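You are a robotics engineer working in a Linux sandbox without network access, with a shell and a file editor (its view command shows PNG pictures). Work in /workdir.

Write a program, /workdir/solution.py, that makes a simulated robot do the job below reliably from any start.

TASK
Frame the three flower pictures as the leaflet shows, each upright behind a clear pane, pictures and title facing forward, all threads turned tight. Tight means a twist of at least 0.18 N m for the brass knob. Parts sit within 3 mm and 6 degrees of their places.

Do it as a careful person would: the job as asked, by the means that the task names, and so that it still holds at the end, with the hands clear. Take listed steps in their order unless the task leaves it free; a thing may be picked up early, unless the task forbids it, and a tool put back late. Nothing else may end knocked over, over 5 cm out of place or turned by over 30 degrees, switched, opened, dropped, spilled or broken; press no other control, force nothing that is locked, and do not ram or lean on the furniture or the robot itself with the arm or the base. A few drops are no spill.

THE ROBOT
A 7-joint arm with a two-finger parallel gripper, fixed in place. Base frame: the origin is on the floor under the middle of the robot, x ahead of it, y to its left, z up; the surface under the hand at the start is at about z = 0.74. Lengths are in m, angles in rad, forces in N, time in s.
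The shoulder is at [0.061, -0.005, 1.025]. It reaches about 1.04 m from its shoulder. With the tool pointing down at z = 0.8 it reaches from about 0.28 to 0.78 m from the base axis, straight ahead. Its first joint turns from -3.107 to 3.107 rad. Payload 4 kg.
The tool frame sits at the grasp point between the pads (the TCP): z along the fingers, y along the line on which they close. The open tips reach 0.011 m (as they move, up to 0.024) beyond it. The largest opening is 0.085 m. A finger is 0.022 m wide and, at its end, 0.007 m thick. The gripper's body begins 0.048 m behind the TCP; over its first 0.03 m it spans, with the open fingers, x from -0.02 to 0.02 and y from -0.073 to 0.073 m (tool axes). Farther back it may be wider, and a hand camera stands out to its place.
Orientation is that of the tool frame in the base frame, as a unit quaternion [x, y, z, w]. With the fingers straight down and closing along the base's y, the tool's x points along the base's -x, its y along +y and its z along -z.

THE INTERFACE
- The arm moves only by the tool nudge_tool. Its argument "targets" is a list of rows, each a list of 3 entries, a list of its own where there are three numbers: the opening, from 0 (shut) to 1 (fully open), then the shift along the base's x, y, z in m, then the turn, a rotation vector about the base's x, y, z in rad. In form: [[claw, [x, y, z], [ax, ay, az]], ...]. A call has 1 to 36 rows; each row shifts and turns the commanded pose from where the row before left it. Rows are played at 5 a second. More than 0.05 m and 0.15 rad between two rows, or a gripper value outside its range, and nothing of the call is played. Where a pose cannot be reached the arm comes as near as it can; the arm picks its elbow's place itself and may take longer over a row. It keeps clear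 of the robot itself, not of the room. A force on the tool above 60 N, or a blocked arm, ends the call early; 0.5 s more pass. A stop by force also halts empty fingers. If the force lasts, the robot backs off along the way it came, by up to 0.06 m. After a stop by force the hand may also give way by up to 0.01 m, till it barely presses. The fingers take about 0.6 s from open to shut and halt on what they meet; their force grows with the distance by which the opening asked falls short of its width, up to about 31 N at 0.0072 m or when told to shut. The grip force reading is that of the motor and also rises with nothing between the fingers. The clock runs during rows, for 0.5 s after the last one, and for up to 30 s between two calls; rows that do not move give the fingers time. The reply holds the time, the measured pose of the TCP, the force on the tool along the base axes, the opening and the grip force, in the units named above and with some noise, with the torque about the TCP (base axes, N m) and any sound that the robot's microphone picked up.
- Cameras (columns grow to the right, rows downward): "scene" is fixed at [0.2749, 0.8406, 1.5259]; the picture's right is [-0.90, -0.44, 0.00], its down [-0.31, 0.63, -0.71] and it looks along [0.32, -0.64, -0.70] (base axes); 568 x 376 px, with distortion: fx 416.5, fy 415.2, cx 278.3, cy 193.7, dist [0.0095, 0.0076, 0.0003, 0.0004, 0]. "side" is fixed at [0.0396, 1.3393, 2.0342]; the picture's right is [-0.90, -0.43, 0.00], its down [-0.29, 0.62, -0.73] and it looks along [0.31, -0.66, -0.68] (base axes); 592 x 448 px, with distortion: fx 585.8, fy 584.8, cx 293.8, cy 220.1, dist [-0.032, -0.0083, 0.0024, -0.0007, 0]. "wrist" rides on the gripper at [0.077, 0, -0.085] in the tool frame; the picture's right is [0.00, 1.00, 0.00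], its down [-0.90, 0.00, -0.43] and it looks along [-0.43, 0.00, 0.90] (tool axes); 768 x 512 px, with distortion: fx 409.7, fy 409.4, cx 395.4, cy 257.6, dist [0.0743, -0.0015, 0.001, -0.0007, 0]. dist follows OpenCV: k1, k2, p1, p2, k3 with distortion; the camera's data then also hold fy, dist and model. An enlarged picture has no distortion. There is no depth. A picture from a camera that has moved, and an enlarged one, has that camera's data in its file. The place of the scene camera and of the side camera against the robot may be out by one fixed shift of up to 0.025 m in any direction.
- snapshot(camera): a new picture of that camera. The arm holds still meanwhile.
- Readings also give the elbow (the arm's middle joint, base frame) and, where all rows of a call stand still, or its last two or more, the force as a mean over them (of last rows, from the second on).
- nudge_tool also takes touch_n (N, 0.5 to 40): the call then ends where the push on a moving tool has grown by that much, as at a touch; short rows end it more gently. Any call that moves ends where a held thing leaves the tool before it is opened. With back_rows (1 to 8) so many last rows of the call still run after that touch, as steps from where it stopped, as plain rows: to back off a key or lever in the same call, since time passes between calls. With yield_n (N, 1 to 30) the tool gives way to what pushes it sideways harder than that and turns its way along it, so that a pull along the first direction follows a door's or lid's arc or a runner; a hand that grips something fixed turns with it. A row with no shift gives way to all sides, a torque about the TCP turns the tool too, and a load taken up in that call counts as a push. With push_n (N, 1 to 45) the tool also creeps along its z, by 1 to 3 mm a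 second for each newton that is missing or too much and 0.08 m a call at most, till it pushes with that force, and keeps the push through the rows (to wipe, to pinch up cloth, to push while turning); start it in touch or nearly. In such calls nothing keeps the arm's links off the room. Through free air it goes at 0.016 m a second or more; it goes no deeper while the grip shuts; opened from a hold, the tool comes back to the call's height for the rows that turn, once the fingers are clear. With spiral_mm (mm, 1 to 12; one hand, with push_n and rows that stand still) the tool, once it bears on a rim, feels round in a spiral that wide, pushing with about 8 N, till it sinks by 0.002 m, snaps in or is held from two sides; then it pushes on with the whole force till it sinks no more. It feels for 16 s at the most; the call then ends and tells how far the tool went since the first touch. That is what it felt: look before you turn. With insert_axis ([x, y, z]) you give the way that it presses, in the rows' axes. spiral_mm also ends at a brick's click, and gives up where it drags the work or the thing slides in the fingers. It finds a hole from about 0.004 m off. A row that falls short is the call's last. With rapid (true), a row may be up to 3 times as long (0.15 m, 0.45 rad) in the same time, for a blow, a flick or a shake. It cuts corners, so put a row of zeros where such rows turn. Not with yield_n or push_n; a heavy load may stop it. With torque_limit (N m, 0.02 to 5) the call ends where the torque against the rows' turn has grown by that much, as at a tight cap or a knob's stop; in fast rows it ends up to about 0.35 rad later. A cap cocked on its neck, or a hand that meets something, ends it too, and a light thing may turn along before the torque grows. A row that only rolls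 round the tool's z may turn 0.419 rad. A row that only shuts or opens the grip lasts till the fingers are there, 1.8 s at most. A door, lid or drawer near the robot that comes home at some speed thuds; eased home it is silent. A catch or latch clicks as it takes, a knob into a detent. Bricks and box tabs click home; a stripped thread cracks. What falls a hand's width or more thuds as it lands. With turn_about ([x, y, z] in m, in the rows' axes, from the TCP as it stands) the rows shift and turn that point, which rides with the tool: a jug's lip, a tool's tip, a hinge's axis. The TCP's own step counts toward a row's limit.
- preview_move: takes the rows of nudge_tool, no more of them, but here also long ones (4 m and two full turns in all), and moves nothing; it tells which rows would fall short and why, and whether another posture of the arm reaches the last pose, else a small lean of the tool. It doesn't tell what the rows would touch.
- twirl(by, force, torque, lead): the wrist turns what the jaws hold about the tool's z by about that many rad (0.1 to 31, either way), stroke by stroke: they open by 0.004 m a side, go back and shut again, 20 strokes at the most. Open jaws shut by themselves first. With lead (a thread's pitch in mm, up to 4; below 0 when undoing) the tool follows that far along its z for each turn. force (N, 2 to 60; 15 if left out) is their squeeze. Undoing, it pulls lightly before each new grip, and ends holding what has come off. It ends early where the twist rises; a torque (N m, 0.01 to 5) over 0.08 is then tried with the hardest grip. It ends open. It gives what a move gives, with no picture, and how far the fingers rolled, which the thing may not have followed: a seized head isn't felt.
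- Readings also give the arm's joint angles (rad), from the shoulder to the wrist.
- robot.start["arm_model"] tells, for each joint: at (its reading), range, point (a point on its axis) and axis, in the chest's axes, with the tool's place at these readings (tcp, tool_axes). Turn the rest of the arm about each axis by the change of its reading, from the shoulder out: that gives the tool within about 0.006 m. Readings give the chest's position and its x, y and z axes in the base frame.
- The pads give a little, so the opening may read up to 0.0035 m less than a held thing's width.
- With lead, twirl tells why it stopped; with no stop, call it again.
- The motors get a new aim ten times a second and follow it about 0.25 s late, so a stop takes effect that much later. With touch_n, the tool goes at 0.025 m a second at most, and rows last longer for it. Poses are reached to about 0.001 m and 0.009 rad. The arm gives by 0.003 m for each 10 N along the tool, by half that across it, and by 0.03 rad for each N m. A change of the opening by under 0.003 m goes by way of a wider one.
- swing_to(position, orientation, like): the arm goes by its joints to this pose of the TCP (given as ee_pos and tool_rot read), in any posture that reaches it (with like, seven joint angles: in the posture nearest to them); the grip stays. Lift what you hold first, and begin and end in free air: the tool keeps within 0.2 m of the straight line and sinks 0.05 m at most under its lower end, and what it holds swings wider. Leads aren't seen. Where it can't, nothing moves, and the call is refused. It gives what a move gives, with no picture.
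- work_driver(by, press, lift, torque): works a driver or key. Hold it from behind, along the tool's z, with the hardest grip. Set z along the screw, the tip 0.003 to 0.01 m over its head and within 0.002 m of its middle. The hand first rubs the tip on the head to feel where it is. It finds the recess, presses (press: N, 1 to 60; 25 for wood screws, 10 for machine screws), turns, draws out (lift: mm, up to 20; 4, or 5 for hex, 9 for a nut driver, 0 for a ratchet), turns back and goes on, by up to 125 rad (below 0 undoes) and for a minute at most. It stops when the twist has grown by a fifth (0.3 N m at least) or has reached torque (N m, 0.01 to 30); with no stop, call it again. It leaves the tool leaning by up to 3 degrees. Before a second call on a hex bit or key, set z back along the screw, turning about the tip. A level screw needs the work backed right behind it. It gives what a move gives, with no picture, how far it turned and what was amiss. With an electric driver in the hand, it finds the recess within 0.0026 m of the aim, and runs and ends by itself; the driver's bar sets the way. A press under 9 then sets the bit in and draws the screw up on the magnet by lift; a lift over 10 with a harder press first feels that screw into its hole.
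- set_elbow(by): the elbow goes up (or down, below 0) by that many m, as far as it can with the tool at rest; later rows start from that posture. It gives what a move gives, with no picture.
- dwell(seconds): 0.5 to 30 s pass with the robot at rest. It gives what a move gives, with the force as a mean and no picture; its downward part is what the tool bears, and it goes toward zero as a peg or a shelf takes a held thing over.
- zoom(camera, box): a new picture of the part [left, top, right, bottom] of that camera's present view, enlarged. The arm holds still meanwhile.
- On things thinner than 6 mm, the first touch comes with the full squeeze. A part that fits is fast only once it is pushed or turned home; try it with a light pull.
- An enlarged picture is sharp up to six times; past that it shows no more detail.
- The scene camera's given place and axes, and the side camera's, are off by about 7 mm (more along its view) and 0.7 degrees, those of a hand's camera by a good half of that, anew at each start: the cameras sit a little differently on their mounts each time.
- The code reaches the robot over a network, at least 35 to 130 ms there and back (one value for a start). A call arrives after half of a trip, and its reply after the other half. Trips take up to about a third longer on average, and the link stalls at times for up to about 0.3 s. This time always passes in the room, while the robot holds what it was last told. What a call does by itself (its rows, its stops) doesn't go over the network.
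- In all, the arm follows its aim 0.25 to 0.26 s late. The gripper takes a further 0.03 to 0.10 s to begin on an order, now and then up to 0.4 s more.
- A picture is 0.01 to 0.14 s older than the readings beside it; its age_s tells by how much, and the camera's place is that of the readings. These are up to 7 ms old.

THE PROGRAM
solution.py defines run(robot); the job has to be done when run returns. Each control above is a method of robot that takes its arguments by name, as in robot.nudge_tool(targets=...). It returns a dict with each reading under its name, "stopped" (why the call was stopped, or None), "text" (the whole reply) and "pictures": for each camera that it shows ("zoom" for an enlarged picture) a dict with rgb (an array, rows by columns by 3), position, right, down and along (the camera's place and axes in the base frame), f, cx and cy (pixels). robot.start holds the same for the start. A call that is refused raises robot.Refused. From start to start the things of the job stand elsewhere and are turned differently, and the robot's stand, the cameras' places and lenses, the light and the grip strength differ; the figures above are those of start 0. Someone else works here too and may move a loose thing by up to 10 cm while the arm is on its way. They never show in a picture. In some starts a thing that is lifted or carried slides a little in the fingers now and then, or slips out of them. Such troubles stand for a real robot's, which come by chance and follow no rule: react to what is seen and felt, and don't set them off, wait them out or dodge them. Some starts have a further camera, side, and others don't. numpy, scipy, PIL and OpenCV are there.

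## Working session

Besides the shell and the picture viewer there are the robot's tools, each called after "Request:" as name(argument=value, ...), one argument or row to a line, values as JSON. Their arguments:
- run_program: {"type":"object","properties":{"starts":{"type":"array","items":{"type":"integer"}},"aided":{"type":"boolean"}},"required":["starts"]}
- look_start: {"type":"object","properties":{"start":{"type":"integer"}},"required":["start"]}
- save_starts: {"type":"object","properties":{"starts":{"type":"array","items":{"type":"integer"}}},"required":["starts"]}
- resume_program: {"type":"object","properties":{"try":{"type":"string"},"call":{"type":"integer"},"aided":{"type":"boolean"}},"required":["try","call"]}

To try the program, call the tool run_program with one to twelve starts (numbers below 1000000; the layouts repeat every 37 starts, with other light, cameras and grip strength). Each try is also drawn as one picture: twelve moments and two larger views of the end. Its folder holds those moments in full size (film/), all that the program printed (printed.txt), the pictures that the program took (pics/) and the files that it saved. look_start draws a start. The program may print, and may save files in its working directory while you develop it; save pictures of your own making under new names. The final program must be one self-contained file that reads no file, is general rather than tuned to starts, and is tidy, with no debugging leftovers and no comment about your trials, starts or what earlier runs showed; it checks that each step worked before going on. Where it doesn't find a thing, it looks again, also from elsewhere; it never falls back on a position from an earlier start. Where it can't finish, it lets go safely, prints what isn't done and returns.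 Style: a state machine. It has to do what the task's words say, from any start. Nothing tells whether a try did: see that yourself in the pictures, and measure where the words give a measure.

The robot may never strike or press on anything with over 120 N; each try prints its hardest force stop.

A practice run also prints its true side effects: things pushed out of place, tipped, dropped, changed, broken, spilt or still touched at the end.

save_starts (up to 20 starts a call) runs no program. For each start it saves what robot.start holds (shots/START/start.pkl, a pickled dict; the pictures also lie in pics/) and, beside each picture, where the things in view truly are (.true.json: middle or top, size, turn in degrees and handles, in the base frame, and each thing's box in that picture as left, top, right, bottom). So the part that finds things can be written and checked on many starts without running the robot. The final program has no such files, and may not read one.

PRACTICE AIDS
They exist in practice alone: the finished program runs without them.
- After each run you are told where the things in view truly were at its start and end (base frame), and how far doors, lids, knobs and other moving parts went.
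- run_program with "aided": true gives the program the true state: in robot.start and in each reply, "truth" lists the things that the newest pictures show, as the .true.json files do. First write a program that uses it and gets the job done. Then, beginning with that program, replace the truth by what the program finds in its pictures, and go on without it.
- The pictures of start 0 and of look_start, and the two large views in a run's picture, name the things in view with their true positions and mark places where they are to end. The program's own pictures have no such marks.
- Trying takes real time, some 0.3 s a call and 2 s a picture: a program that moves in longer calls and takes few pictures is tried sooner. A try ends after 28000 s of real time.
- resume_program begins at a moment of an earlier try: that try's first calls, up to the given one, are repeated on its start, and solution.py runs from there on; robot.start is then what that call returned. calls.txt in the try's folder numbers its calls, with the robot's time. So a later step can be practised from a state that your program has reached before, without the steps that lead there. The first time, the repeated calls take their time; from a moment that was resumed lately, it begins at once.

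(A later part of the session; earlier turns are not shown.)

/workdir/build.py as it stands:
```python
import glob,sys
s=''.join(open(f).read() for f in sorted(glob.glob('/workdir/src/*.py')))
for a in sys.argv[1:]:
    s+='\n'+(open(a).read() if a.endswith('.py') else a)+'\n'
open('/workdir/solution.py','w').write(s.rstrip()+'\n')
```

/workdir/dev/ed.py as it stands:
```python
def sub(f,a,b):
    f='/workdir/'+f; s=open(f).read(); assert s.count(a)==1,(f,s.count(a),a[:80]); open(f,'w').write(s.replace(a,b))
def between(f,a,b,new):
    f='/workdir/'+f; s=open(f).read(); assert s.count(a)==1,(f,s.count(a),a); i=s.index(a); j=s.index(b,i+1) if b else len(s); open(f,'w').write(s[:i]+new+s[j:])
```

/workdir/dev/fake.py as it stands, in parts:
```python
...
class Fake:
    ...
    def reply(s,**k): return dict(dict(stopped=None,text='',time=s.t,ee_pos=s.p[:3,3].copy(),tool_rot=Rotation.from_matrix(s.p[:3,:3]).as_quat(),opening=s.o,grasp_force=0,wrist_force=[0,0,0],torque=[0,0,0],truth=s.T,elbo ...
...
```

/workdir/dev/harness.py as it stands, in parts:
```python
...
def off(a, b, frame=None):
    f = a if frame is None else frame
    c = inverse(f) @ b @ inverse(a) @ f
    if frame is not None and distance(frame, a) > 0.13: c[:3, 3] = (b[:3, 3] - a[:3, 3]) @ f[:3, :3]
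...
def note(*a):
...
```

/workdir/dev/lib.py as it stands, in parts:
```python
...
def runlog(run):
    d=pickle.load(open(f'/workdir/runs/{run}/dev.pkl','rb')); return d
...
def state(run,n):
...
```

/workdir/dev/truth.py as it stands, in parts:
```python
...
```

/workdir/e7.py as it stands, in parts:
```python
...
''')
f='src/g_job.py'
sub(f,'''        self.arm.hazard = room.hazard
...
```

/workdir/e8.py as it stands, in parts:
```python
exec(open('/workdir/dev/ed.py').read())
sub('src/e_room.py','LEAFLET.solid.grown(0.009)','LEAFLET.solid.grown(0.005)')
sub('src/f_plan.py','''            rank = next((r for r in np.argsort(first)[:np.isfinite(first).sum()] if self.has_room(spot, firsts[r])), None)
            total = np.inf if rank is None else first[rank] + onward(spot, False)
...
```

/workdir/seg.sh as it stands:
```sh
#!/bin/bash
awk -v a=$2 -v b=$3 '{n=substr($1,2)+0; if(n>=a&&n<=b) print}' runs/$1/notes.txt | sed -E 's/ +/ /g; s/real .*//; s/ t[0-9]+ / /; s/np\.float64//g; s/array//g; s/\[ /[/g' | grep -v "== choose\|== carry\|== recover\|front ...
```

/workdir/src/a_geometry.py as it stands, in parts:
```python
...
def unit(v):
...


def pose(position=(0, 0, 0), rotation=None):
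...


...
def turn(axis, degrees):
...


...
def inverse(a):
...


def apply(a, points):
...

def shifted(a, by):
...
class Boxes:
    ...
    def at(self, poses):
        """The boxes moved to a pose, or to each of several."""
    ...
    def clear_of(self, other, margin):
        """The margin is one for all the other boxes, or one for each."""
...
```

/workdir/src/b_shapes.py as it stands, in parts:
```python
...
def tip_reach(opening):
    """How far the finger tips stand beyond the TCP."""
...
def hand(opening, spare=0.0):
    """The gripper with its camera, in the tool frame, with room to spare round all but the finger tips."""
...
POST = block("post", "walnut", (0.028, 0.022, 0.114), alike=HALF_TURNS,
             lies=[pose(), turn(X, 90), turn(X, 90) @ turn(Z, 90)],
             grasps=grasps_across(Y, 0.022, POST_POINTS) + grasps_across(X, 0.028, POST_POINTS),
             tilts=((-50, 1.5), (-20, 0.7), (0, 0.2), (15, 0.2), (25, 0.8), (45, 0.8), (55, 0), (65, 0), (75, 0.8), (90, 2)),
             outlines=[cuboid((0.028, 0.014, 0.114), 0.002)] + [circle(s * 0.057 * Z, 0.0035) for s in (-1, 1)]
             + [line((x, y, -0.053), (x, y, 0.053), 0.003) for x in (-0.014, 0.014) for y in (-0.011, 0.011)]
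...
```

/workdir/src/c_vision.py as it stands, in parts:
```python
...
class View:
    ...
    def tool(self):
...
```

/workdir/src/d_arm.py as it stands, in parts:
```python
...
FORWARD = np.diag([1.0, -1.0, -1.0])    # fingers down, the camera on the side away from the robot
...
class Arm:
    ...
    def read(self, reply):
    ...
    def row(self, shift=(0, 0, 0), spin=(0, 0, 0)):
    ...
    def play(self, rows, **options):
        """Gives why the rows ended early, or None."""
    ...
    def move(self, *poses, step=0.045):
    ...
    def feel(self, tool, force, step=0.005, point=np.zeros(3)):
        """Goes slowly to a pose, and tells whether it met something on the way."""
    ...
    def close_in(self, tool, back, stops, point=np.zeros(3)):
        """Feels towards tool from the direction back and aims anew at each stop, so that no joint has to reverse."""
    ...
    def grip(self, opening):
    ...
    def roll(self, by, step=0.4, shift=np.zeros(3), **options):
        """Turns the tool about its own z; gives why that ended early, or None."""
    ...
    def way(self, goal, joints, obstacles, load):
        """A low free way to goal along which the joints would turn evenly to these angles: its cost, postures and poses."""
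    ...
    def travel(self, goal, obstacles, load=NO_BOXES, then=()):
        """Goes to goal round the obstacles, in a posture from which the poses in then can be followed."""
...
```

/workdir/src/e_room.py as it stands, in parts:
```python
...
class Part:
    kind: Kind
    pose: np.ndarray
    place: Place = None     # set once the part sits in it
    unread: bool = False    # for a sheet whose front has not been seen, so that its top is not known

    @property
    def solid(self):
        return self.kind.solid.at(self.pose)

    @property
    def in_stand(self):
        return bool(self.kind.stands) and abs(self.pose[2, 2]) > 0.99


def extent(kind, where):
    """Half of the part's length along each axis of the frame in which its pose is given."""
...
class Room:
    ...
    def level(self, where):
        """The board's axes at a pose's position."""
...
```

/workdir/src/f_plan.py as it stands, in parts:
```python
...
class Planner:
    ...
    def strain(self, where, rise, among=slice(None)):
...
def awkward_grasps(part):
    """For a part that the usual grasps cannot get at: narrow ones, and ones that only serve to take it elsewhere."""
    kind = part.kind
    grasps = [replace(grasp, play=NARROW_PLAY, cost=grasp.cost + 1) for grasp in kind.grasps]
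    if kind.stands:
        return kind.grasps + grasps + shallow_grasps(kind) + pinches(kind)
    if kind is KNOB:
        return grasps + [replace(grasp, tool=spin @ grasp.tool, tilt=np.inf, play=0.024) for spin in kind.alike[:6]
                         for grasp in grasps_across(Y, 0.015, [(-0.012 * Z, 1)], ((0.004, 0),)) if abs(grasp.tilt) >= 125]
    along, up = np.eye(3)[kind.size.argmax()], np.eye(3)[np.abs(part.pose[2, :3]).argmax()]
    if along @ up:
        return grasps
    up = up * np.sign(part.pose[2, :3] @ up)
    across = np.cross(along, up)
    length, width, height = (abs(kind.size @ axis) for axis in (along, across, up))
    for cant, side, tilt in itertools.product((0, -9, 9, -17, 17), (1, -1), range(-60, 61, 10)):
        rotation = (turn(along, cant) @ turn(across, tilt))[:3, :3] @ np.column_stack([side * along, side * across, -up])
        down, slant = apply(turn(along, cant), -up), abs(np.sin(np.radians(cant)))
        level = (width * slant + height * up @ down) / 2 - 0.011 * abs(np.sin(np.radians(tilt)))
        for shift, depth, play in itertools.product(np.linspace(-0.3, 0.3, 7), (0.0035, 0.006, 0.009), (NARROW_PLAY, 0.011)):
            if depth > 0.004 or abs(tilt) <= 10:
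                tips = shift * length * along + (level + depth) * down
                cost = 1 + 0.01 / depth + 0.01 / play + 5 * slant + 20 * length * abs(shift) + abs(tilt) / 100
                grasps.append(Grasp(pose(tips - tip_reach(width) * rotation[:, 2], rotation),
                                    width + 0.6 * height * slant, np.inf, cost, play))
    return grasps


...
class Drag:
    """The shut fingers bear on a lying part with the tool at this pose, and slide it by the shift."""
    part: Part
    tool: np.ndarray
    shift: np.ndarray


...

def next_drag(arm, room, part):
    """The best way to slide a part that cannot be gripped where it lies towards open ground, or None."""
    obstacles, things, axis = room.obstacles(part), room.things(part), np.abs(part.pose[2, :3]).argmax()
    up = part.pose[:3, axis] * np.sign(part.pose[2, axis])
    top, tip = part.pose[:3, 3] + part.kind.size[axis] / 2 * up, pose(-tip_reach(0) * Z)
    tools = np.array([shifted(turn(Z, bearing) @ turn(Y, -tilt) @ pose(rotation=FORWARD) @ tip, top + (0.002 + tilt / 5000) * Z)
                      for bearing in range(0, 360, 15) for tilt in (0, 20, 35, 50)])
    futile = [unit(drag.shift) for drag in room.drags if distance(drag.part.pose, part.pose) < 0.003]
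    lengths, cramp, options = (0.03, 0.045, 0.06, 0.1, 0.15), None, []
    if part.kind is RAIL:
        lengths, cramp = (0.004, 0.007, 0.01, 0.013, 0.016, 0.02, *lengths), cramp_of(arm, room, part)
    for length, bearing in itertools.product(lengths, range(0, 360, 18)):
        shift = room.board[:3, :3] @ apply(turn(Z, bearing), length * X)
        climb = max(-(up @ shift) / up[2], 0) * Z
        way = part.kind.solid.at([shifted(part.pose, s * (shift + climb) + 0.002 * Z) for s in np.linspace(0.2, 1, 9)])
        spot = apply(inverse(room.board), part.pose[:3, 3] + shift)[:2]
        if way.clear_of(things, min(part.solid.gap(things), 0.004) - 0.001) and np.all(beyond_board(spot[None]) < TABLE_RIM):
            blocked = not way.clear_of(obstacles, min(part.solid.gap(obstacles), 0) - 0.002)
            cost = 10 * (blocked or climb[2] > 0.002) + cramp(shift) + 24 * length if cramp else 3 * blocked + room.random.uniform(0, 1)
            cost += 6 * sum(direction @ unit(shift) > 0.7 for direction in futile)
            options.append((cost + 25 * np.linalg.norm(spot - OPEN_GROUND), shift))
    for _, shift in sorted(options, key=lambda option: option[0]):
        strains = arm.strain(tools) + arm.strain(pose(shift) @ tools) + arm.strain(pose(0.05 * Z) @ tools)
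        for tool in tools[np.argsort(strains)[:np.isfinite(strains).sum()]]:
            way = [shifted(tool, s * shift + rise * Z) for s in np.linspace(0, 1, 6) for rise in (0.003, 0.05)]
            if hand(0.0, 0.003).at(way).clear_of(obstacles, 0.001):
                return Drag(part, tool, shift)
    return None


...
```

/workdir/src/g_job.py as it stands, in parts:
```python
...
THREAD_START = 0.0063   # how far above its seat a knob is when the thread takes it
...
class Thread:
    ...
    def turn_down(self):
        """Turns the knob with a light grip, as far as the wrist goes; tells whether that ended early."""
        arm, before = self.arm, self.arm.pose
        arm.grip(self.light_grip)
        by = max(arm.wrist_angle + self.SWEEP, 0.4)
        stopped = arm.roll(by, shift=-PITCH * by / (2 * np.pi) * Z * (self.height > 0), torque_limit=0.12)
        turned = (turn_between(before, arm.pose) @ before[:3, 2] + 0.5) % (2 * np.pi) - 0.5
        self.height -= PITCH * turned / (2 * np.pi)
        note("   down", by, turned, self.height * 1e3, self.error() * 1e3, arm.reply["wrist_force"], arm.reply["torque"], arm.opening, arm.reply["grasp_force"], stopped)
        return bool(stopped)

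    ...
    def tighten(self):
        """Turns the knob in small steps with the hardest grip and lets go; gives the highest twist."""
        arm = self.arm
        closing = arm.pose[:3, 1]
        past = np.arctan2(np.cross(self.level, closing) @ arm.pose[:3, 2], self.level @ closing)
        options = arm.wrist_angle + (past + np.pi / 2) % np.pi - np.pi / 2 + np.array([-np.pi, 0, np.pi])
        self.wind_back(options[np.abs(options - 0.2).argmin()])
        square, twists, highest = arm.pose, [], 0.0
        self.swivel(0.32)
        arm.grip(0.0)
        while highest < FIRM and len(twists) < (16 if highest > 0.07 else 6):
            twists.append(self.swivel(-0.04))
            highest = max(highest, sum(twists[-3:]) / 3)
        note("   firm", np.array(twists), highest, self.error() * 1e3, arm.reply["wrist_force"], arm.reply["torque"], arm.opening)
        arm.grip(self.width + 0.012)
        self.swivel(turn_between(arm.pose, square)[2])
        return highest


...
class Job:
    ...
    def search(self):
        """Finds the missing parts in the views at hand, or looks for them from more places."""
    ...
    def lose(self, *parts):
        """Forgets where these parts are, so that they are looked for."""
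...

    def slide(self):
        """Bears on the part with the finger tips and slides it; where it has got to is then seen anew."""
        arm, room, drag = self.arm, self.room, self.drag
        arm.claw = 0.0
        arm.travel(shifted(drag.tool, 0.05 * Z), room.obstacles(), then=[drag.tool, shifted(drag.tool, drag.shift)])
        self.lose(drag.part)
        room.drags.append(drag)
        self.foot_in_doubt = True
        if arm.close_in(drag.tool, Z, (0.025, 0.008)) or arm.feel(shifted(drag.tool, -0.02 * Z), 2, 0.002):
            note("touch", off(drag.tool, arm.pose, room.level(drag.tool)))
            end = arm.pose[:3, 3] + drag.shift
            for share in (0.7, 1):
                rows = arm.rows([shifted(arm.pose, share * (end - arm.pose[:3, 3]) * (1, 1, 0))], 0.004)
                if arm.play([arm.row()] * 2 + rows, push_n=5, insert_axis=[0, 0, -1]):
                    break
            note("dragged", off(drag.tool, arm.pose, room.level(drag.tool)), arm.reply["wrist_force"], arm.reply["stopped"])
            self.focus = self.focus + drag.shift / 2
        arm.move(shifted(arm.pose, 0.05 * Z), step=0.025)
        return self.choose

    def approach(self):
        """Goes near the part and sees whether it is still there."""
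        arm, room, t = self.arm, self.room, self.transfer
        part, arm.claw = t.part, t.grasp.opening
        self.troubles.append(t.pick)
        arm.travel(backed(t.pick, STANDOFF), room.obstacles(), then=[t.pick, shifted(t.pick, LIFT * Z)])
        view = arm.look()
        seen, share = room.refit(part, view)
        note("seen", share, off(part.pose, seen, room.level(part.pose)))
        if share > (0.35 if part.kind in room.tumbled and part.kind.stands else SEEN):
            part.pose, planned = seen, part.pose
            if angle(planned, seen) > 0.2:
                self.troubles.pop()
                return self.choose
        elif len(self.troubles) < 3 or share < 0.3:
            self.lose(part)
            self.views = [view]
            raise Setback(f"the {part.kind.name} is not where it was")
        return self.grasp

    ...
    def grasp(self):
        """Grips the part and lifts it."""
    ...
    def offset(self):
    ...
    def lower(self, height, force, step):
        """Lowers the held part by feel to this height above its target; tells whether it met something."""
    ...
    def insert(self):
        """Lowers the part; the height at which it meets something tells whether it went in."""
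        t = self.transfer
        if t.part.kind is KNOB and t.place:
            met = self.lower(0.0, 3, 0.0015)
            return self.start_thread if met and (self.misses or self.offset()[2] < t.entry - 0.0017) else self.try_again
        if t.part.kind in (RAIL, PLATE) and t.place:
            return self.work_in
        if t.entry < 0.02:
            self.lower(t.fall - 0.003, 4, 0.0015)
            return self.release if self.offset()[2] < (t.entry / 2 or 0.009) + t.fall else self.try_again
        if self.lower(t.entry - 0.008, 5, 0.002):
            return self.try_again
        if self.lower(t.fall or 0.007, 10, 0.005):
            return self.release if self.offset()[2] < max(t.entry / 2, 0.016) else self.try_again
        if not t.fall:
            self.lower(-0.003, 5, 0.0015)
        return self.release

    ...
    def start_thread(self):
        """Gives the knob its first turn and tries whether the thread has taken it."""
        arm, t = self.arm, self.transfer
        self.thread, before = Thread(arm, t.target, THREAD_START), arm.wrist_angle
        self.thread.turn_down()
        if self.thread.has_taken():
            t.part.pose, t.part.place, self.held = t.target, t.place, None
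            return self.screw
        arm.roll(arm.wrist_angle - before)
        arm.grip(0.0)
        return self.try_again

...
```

```bash
cd /workdir && ./seg.sh 031_start65 196 325 150 | grep -v "standing\|fronts" | head -70; echo; ./seg.sh 031_start53 485 560 150 | head -50
```

```text
#199 gripped 0.028 23.500 [-0.6 0.8 -0.5 | -1 -4 1] [0.6, -0.6, 0.2]
#202 SETBACK in carry the arm was stopped in row 7: the held thing left the tool; the commanded pose is now the measured one
#203 not found: post
#209 placed? post 0.210 [-0.1 0.0 -0.9 | -0 -0 3]
#209 found post 0.800 [-0.145 0.284 0.014]
#209 plan DRAG post [-0.145 0.284 0.014] [0.049 -0.035 -0. ] [0. 0. -1.]
#209 == slide 
#214 touch [0.2 -0.7 -2.6 | -2 -2 -4]
#216 dragged [48.2 -35.4 -26.7 | 0 0 -2] [-0.4, -1.1, -0.4] None
#217 == check_foot 
#224 check foot 0.852 [-0.3 0.1 0.0 | 0 -0 1]
#224 not found: post
#230 placed? post 0.490 [0.7 -0.2 140.0 | -0 -1 -3]
#230 found post 0.780 [-0.145 0.285 0.014]
#230 plan DRAG post [-0.145 0.285 0.014] [0.043 0.014 -0. ] [0. 0. -1.]
#230 == slide 
#235 touch [0.8 0.4 -2.4 | 2 -6 4]
#237 dragged [43.6 15.1 -19.9 | 2 -2 6] [-0.1, 0.6, 0.9] None
#238 == check_foot 
#245 check foot 0.852 [-0.5 0.0 0.0 | 0 -0 2]
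#245 not found: post
#251 placed? post 0.440 [0.4 1.2 113.9 | -7 2 0]
#251 weak post 0.440 [-0.144 0.262 0.057]
#251 not found: post
#258 placed? post 0.330 [-0.5 0.3 -2.2 | -2 1 5]
#258 found post 0.910 [-0.146 0.285 0.014]
#258 plan DRAG post [-0.146 0.285 0.014] [0.009 0.029 0. ] [0. 0. -1.]
#258 == slide 
#263 touch [0.8 0.3 -2.6 | 0 2 4]
#265 dragged [9.4 28.4 -2.6 | -2 0 4] [-1.2, -3.1, 6.9] None
#266 == check_foot 
#275 check foot 0.850 [-0.2 -0.2 0.0 | 0 -0 2]
#275 not found: post
#281 placed? post 0.310 [-0.1 -0.2 0.5 | -0 -0 3]
#281 found post 0.780 [-0.144 0.285 0.014]
#281 plan post [-0.144 0.285 0.014] to [-0.174 -0.332 0.057] tilt inf cost 9.024 fall 0.000 0.006
#284 other? 0.651 0.937 [-0.8 0.0 0.0 | -0 -0 -27]
#284 seen 0.937 [-1.5 0.3 0.0 | -0 -0 -44]
#290 gripped 0.022 9.400 [0.0 -0.3 -0.9 | 3 -5 1] [0.2, 0.2, 0.4]
#292 SETBACK in grasp the fingers missed the post
#294 not found: post, knob
#300 placed? post 0.180 [0.2 -0.1 0.5 | -1 -0 0]
#300 found post 0.780 [-0.147 0.284 0.014]
#300 found knob 0.800 [-0.149 0.195 0.015]
#300 plan post [-0.147 0.284 0.014] to [-0.174 -0.332 0.057] tilt inf cost 7.577 fall 0.000 0.006
#303 seen 0.886 [-1.0 -0.2 -0.0 | -0 -0 -0]
#309 gripped 0.022 23.400 [-0.5 -0.1 -0.6 | -3 4 -0] [-0.1, -0.3, -0.9]
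#313 held 1 0.838 end [0.1 0.1 -0.2 | -0 -0 0] 0.022
#315 over [0.6 0.1 5.3] [8. 1. 2.] [0.2, 0.3, -0.5] [0.04, 0.03, -0.01]
#316 lower -0.003 True [1.2 0.5 0.5] [6. -1. 2.] [0.1, 0.3, -0.3] [0.0, -0.01, 0.02]
#319 put 0.830 [0.3 0.3 -0.3 | -1 -1 45] foot 0.000 [0.0 0.0 0.0 | 0 -0 0] 0.000
#319 plan post [-0.174 -0.332 0.057] to [0. -0.144 0.077] tilt 55 cost 0.000 fall 0.000 0.016
#324 other? 0.726 0.726 [0.0 0.0 -0.0 | -0 -0 0]
#324 seen 0.726 [1.6 0.6 -0.0 | 0 -0 1]

#486 seen 0.932 [-1.1 1.4 -0.0 | 0 -0 -0]
#492 gripped 0.026 35.900 [0.3 1.0 -0.7 | 2 -1 1] [0.4, -0.5, 0.3]
#496 held 1 0.900 end [0.0 0.0 0.4 | 4 -2 0] 0.026
#498 over [-1.6 0.7 14.9] [4. -0. -2.] [-0.5, -0.6, -0.8] [-0.01, 0.01, 0.0]
#499 over [0.4 0.4 13.5] [4. -0. -2.] [0.0, -0.7, -0.1] [-0.01, -0.04, 0.01]
#500 lower 0.000 True [0.7 0.3 8.3] [5. -2. 0.] [0.5, 1.4, -0.1] [0.02, 0.0, 0.0]
#500 == try_again 
#502 held 1 0.909 end [0.0 0.0 0.4 | 3 -2 0] 0.026
#504 held 2 0.909 end [0.0 0.0 0.4 | 4 -2 0] 0.026
#504 held? 0.909 [0.0 0.0 0.4 | 4 -2 0]
#506 over [-0.6 0.8 16. ] [4. -0. -2.] [-0.2, -0.5, -1.1] [0.02, 0.0, -0.03]
#507 over [0. -0.4 13.2] [4. -0. -2.] [-0.3, -0.3, -1.3] [-0.05, 0.04, 0.02]
#508 lower 0.000 True [0.3 -0.4 9.6] [4. -3. -1.] [-0.5, -0.6, 1.5] [0.03, -0.04, 0.0]
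#508 == start_thread 
#510 down 3.348 3.347 5.767 [0.347 0.845 -4.662] [0.4, -0.1, 0.1] [0.01, -0.02, -0.03] 0.025 0.100 None
#511 pull False [0.9 -0.5 6.7 | 2 1 4] [-0.4, -0.2, 0.9]
#513 == try_again 
#514 SETBACK in try_again the knob slipped out of the fingers
#515 == check_foot 
#521 check foot 0.713 [-0.0 -0.3 -0.0 | -0 -0 -2]
#521 not found: knob
#527 placed? knob 0.090 [-0.1 0.0 0.1 | -0 -0 0]
#527 found knob 0.860 [-0.08 -0.246 0.012]
#527 plan knob [-0.08 -0.246 0.012] to [-0.194 -0.06 0.015] tilt 75 cost 4.000 fall 0.000 0.006
#530 seen 0.807 [0.7 0.7 -0.0 | 0 0 -4]
#536 gripped 0.026 43.900 [-1.1 0.1 -0.5 | 4 1 -12] [0.1, 0.8, 0.7]
#545 REFUSED swing_to it found no way there; nothing moved
#544 low swing False 14 [1.481 1.161 0. 2.009 -1.998 -1.298 -0.027] [0.611 0.442 -0.122 2.086 -0.243 0.119 -0.29 ]
#548 held 1 0.771 end [-0.1 0.1 -0.8 | 0 1 0] 0.026
#550 over [-0.5 0.7 4.5] [-2. 1. -1.] [0.4, 0.4, -1.2] [0.01, -0.03, 0.01]
#551 lower -0.003 True [-1.3 -0.3 0.7] [0. 4. -0.] [-0.3, 1.6, 0.6] [0.0, -0.01, 0.0]
#554 put 0.764 [0.0 -0.1 -1.0 | -0 -0 -0] foot 0.793 [0.4 0.0 0.0 | -0 -0 -4] 0.001
#554 plan knob [-0.194 -0.06 0.015] to [-0.001 -0.143 0.163] tilt 0 cost 0.000 fall 0.000 0.016
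#559 seen 0.910 [0.6 -0.5 0.0 | -0 -0 -0]
```

```bash
cd /workdir && python - <<'E'
import glob,re,numpy as np
for f in sorted(glob.glob('runs/0[23]*/notes.txt')):
    if f<'runs/024': continue
    L=open(f).read().split('\n'); out=[]
    for i,l in enumerate(L):
        if ' lower 0.000 ' in l: out.append('L'+re.search(r'\[([^\]]*)\]',l).group(1).split()[-1])
        if '   down' in l: m=re.search(r'\] (0\.0\d+) ([-\d.]+) (.*)',l); out.append(f'{float(m.group(2)):.0f}'+('' if m.group(3)=='None' else '!'))
        if ' pull ' in l: out.append('P' if 'True' in l else 'NO')
    if out: print(f.split('/')[1],' '.join(out))
E
grep -h -A3 "plan DRAG" runs/0*/notes.txt | grep -E "plan DRAG|dragged" | grep -v "top rail" | grep -A1 "plan DRAG" | cut -c1-130 | head -20
```

```text
024_start16 L5.4 5 P 5 5 5 5 5 5 5 5 5 5 L8.5 L5.6 9 P 7 8 8 8 7 8 7 7 8 8 7!
024_start19 L6. 7 P 6 6 6 6 6 6 6 7 7 6! L5.9 5 P 4 4 4 4 4 4 4 5 4 4 5
024_start21 L6.1 6 P 8 8 8 8 9 9 8 8 8! L6.1 6 P 5 4 4 4 4 5 5 4 4 4 5!
024_start22 L5.6 8 P 7 6 8 8 8 7 8 8 9! L5.6 10 P 8 10 10 9 10 9 9 10 9 8!
024_start23 L6.3 5 P 7 4 6 6 6 6 7 7 7 6 6! L5.8 5 P 4 6 4 6 4 6 4 5 4 6 4 6!
024_start24 L6.1 3! P 3 4 3 4 4 2 4 4 4 4 2 L6.2 9 P 7 9 7 7 7 7 7 7 7 7 8!
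024_start25 L6. 10 P 8 7 7 7 8 7 7 7 7 10! L5.9 4 P 4 4 4 3 5 4 4 5 3 4 4
026_start26 L5.7 6 P 6 5 7 5 7 7 7 7 7! L6. 6 P 6 7 7 7 7 7 6 6 7 7!
026_start27 L6.1 7 P 7 8 8 8 7 7 7 8 8 7! L6.1 5 P 6 6 6 5 6 6 6 6 6 5 7 8!
026_start28 L5.7 5 P 4 4 5 3 4 4 3 2 5 4 3! L5.3 5 P 4 4 4 5 4 5 5 4 4 4 6 6!
026_start29 L6. 3! P 4 4 5 3 4 4 3 4 4 4 L5.9 6 P 5 4 5 4 8 5 4 4 4 5 8 4
026_start30 L7.7 4 P 7 6 7 7 7 6 4 8 7 7 L5.6 9 P 8 8 8 9 8 8 11 10 10 8 10!
026_start31 L8.5 L8.5 5 P 2! 4 4 4 4 4 3 3 4 3 3 4 L5.8 5 P 4 4 5 4 4 7 4 5 4 6 7 7
026_start32 L5.6 8 P 9 10 9 9 9 9 8 9 7! L5.4 6 P 8 7 7 8 8 7 6 7 7!
026_start33 L9.4 6 6 7 7 8 7 7 4! 6 7 7! L6.2 6 P 6 7 6 7 7 6 7 7 7 7!
028_start57 L5.8 8 P 8 8 8 9 9 9 9 8 8! L6.1 5 P 5 6 6 6 6 5 6 5 6 9!
028_start60 L5.8 4 P 2 3 4 3 4 3 3 3 3 3 4 4 L5.9 5 P 8 8 7 9 8 9 7 6 7 6 7 6
028_start67 L6.1 6 P 4 4 4 7 5 8 4 6 4 4! L5.9 4 P 3 5 4 4 4 4 4 3 4 4 3 4
028_start69 L5.8 10 P 11 9 10 10 11 10 10 10 9! L6.3 4 P 4 6 4 3 4 4 4 4 3 4 4
031_start52 L5.5 7 P 8 7 8 8 8 8 8 8 10! L6.1 6 P 5 6 5 5 5 4 5 5 5 4 9!
031_start53 L8.6 L8.6 7 P 10 10 9 10 9 12 9 10 9! L8.3 L9.6 0 NO L10.2 L8.4 9 P 9 9 9 10 9 9 9 10 9 9 10!
031_start65 L6.1 6 P 7 8 7 7 6 6 6 8 6 8! L5.4 8 P 8 8 7 7 6 7 7 7 6 7 8!
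031_start69 L6.1 7 P 9 9 10 10 9 9 10 9 10! L6.7 6 NO L6.1 4 P 4 7 4 5 7 7 4 7 4 7!
#489 t1392 plan DRAG poppy picture [0.039 0.118 0.052] [0.03  0.052 0.   ] [ 0.089  0.33  -0.94 ]
#556 t1657 plan DRAG poppy picture [0.055 0.088 0.041] [ 0.005 -0.03  -0.   ] [-0.198  0.74  -0.643]
#600 t1836 plan DRAG poppy picture [0.038 0.118 0.048] [0.028 0.01  0.   ] [ 0.242  0.242 -0.94 ]
#605 t1870 dragged [28.9 9.9 -18.7 | -1 3 -4] [-0.2, -0.2, 0.8] None
#159 t344 plan DRAG fern picture [-0.017  0.213  0.011] [-0.046  0.039  0.   ] [ 0.342  0.    -0.94 ]
#164 t374 dragged [-46.8 38.6 -11.9 | 4 -1 3] [0.7, -0.1, 3.6] None
#239 t577 plan DRAG fern picture [-0.021  0.242  0.017] [-0.005  0.03   0.   ] [ 0.574  0.    -0.819]
#244 t603 dragged [-5.3 29.5 -3.3 | 1 3 -2] [1.2, 0.6, -0.3] None
#515 t1467 plan DRAG rose picture [-0.026  0.263  0.016] [-0.015 -0.026 -0.   ] [ 0.766  0.    -0.643]
#520 t1484 dragged [-14.2 -24.4 -2.5 | 1 -10 3] [0.9, 0.7, 4.4] None
#537 t1520 plan DRAG rose picture [-0.041  0.239  0.017] [0.015 0.026 0.   ] [ 0.766  0.    -0.643]
#542 t1544 dragged [15.5 25.0 -3.7 | -2 -1 -5] [-0.6, -1.7, 4.5] None
#559 t1572 plan DRAG rose picture [-0.024  0.263  0.016] [-0.015 -0.026 -0.   ] [ 0.766  0.    -0.643]
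#564 t1592 dragged [-14.0 -24.4 -2.4 | -0 -5 -0] [0.4, 0.5, 4.6] None
#581 t1627 plan DRAG rose picture [-0.04   0.24   0.016] [0.015 0.026 0.   ] [ 0.766  0.    -0.643]
#586 t1648 dragged [15.2 26.5 -3.1 | -4 -1 -6] [-1.6, -0.7, 4.3] None
#603 t1676 plan DRAG rose picture [-0.025  0.265  0.015] [-0.005 -0.03  -0.   ] [ 0.766  0.    -0.643]
#608 t1696 dragged [-5.4 -29.7 -7.2 | 4 4 -5] [0.6, -0.5, 1.7] None
--
#607 t1525 plan DRAG fern picture [-0.103  0.266  0.01 ] [-0.  -0.1 -0. ] [ 0.  0. -1.]
```

```bash
cd /workdir && cat > e9.py <<'E'
exec(open('/workdir/dev/ed.py').read())
sub('src/f_plan.py','''    """The shut fingers bear on a lying part with the tool at this pose, and slide it by the shift."""
''','''    """The shut fingers slide a part by the shift, from this pose of the tool: they push a post and bear on a flat part."""
''')
sub('src/f_plan.py','''def next_drag(arm, room, part):
    """The best way to slide a part that cannot be gripped where it lies towards open ground, or None."""
    obstacles, things, axis = room.obstacles(part), room.things(part), np.abs(part.pose[2, :3]).argmax()
    up = part.pose[:3, axis] * np.sign(part.pose[2, axis])
    top, tip = part.pose[:3, 3] + part.kind.size[axis] / 2 * up, pose(-tip_reach(0) * Z)
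    tools = np.array([shifted(turn(Z, bearing) @ turn(Y, -tilt) @ pose(rotation=FORWARD) @ tip, top + (0.002 + tilt / 5000) * Z)
                      for bearing in range(0, 360, 15) for tilt in (0, 20, 35, 50)])
''','''def drag_tools(part, shift):
    """The poses of the tool with the finger tips behind a post, or just over the middle of another part."""
    point = part.pose[:3, 3] + (extent(part.kind, pose()) @ np.abs(part.up @ part.pose[:3, :3])) * part.up + 0.002 * Z
    if part.kind is POST:
        behind = 1 / np.max(np.abs(shift @ part.pose[:3, :3]) / (POST.size / 2 + 0.014))
        point = part.pose[:3, 3] - behind * shift - (0.045 if abs(part.pose[2, 2]) > 0.9 else 0.006) * Z
    return np.array([shifted(turn(Z, bearing) @ turn(Y, -tilt) @ pose(rotation=FORWARD) @ pose(-tip_reach(0) * Z), point + tilt / 5000 * Z)
                     for bearing in range(0, 360, 15) for tilt in (0, 20, 35, 50)])


def next_drag(arm, room, part):
    """The best way to slide a part that cannot be gripped where it lies towards open ground, or None."""
    obstacles, things, up = room.obstacles(part), room.things(part), part.up
''')
sub('src/f_plan.py','''        strains = arm.strain(tools) + arm.strain(pose(shift) @ tools)''','''        tools = drag_tools(part, shift)
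        strains = arm.strain(tools) + arm.strain(pose(shift) @ tools)''')
sub('src/f_plan.py','''            if hand(0.0, 0.003).at(way).clear_of(obstacles, 0.001):
''','''            if hand(0.0, 0.003).at(way).clear_of(obstacles, 0.001) and hand(0.0).at(way[:2]).clear_of(part.solid, 0.002 if part.kind is POST else -1):
''')
sub('src/e_room.py','''    @property
    def in_stand(self):''','''    @property
    def up(self):
        """The normal of the face that is uppermost."""
        return max([*self.pose[:3, :3].T, *-self.pose[:3, :3].T], key=lambda axis: axis[2])

    @property
    def in_stand(self):''')
between('src/g_job.py','    def slide(self):','    def approach(self):','''    def slide(self):
        """Slides the part with the finger tips; where it has got to is then seen anew."""
        arm, room, drag = self.arm, self.room, self.drag
        arm.claw = 0.0
        arm.travel(shifted(drag.tool, 0.05 * Z), room.obstacles(), then=[drag.tool, shifted(drag.tool, drag.shift)])
        self.lose(drag.part)
        room.drags.append(drag)
        self.foot_in_doubt, self.focus = True, self.focus + drag.shift / 2
        met = arm.close_in(drag.tool, Z, (0.025, 0.008))
        if drag.part.kind is POST:
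            if not met and not arm.feel(drag.tool, 4):
                arm.feel(shifted(drag.tool, drag.shift), 3, 0.003)
        elif met or arm.feel(shifted(drag.tool, -0.02 * Z), 2, 0.002):
            note("touch", off(drag.tool, arm.pose, room.level(drag.tool)))
            end = arm.pose[:3, 3] + drag.shift
            for share in (0.7, 1):
                rows = arm.rows([shifted(arm.pose, share * (end - arm.pose[:3, 3]) * (1, 1, 0))], 0.004)
                if arm.play([arm.row()] * 2 + rows, push_n=5, insert_axis=[0, 0, -1]):
                    break
        note("dragged", met, off(drag.tool, arm.pose, room.level(drag.tool)), arm.reply["wrist_force"], arm.reply["stopped"])
        arm.move(shifted(arm.pose, 0.05 * Z - 0.004 * unit(drag.shift)), step=0.025)
        return self.choose

''')
sub('src/g_job.py','''        arm.grip(self.light_grip)
''','''        arm.grip(self.light_grip - 0.0007 * (self.height == THREAD_START))
''')
sub('src/g_job.py','''        """Turns the knob with a light grip, as far as the wrist goes; tells whether that ended early."""''','''        """Turns the knob as far as the wrist goes, with a grip that is light once the thread guides it; tells whether that ended early."""''')
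sub('src/g_job.py','''        arm.roll(arm.wrist_angle - before)
        arm.grip(0.0)
''','''        arm.grip(0.0)
        arm.roll(arm.wrist_angle - before)
''')
E
python e9.py; cat > t98.py <<'E'
exec(open('dev/lib.py').read())
QUIET=1
S=state('031_start65',209); r=S['room']; p=S['drag'].part
for i in range(4):
    t0=time.time(); d=next_drag(S['arm'],r,p); r.drags.append(d); print(d.shift,apply(inverse(r.board),d.tool[:3,3]),d.tool[:3,2],d.tool[:3,1],f'{time.time()-t0:.0f}s')
print(p.pose)
d=runlog('031_start53')
for c in d['log']:
    if 507<c[0]<514: print(c[0],c[3]['opening'],c[3]['grasp_force'],c[2]['targets'][0][0]*.085)
d=runlog('031_start65')
for c in d['log']:
    if 286<c[0]<292: print(c[0],c[3]['opening'],c[3]['grasp_force'],c[2]['targets'][0][0]*.085)
t=state('031_start65',284)['transfer']; print(t.grasp.width)
E
python t98.py
```

```text
[-0.009  0.029  0.   ] [-0.122  0.213  0.033] [ 0.  0. -1.] [ 0. -1.  0.] 1s
[-0.014  0.043  0.   ] [-0.118  0.199  0.035] [-0.148  0.554 -0.819] [0.966 0.259 0.   ] 1s
[-0.009  0.029  0.   ] [-0.122  0.213  0.033] [ 0.  0. -1.] [ 0. -1.  0.] 1s
[-0.009  0.029  0.   ] [-0.122  0.213  0.033] [ 0.  0. -1.] [ 0. -1.  0.] 1s
[[ 0.    -1.    -0.     0.419]
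 [ 0.     0.    -1.     0.509]
 [ 1.     0.     0.     0.766]
 [ 0.     0.     0.     1.   ]]
508 0.026 36.5 0.0
509 0.0245 0.1 0.024575342465753422
510 0.0245 0.1 0.024575342465753422
511 0.0245 0.0 0.024575342465753422
512 0.0245 0.1 0.024575342465753422
513 0.0 33.0 0.0
287 0.0324 0.1 0.03291184463934198
288 0.0324 0.1 0.03291184463934198
289 0.0222 9.5 0.018911844639341976
290 0.0222 9.4 0.018911844639341976
291 0.0329 0.1 0.03291184463934198
0.026911844639341976
```

```bash
cd /workdir && python - <<'E'
exec(open('/workdir/dev/ed.py').read())
sub('src/f_plan.py','width + 0.6 * height * slant, np.inf','width + 0.0085 * slant, np.inf')
E
cat > t99.py <<'E'
exec(open('dev/lib.py').read())
rows=[]
for f in sorted(glob.glob('runs/0[23]*/dev.pkl')):
    run=f.split('/')[1]
    if run<'024': continue
    d=runlog(run); L={c[0]:c for c in d['log']}
    for k,(name,_) in d['saved'].items():
        if name=='start_thread':
            rows.append((L[k][3]['opening']*1e3,L[k][3]['grasp_force'],L[k+1][2]['targets'][0][0]*85,L[k+1][3]['opening']*1e3,L[k+1][3]['grasp_force'],L[k+2][3]['opening']*1e3,L[k+2][3]['grasp_force']))
print(np.array(sorted(rows)).round(1)[::2])
E
python t99.py
```

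```text
[[25.2 21.7 22.8 25.2  8.  25.2  9.2]
 [25.4 23.7 23.2 25.4  9.8 25.4  9.2]
 [25.5 27.2 23.6 25.5  8.2 26.7  8.8]
 [25.5 43.4 24.3 25.5  5.6 26.1  6.7]
 [25.6 23.6 23.4 25.6  5.7 25.6  5.8]
 [25.7 24.5 23.6 25.7  7.9 26.7  9.9]
 [25.7 35.5 24.2 25.7  8.9 25.7  9.4]
 [25.7 40.3 24.4 25.7  5.5 25.7  5.9]
 [25.8 19.8 23.2 25.8  7.2 25.8  6.8]
 [25.8 28.4 24.  25.8  6.1 26.1  6.3]
 [25.8 34.7 24.3 25.8  5.  27.1  9.6]
 [25.8 38.4 24.4 25.8  5.6 25.8  5.7]
 [25.9 31.5 24.2 25.9  4.3 25.9  4.9]
 [25.9 38.3 24.5 25.9  4.1 25.9  4.8]
 [25.9 42.7 24.7 25.9  3.2 26.2  5.5]
 [26.  28.5 24.2 26.   4.6 27.2  8.4]
 [26.  32.2 24.4 26.   5.  25.7  4.4]
 [26.  34.8 24.5 26.   5.3 26.   5.8]
 [26.  37.8 24.6 26.   3.6 26.   4. ]
 [26.1 25.7 24.1 26.1  4.7 26.3  5.4]
 [26.1 32.5 24.5 26.1 12.7 26.1  3.7]
 [26.2 16.4 23.6 26.2  5.9 25.7  5.3]
 [26.2 33.2 24.6 26.2  2.9 25.8  2.7]
 [26.3 19.2 23.7 26.3  5.7 27.4  7.7]]
```

```bash
cd /workdir && python - <<'E'
exec(open('/workdir/dev/ed.py').read())
sub('src/g_job.py','''            met = self.lower(0.0, 3, 0.0015)
            return self.start_thread if met and (self.misses or self.offset()[2] < t.entry - 0.0017) else self.try_again
''','''            met, least_depth = self.lower(0.0, 3, 0.0015), 0.0017 - 0.0008 * len(self.misses)
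            return self.start_thread if met and self.offset()[2] < t.entry - least_depth else self.try_again
''')
sub('src/g_job.py','arm.grip(self.light_grip - 0.0007 * (self.height == THREAD_START))','arm.grip(self.light_grip)')
sub('src/g_job.py','''"""Turns the knob as far as the wrist goes, with a grip that is light once the thread guides it; tells whether that ended early."""''','''"""Turns the knob with a light grip, as far as the wrist goes; tells whether that ended early."""''')
E
python build.py dev/truth.py dev/harness.py LIMIT=3000 dev/run2.py
```

```text
(no output)
```

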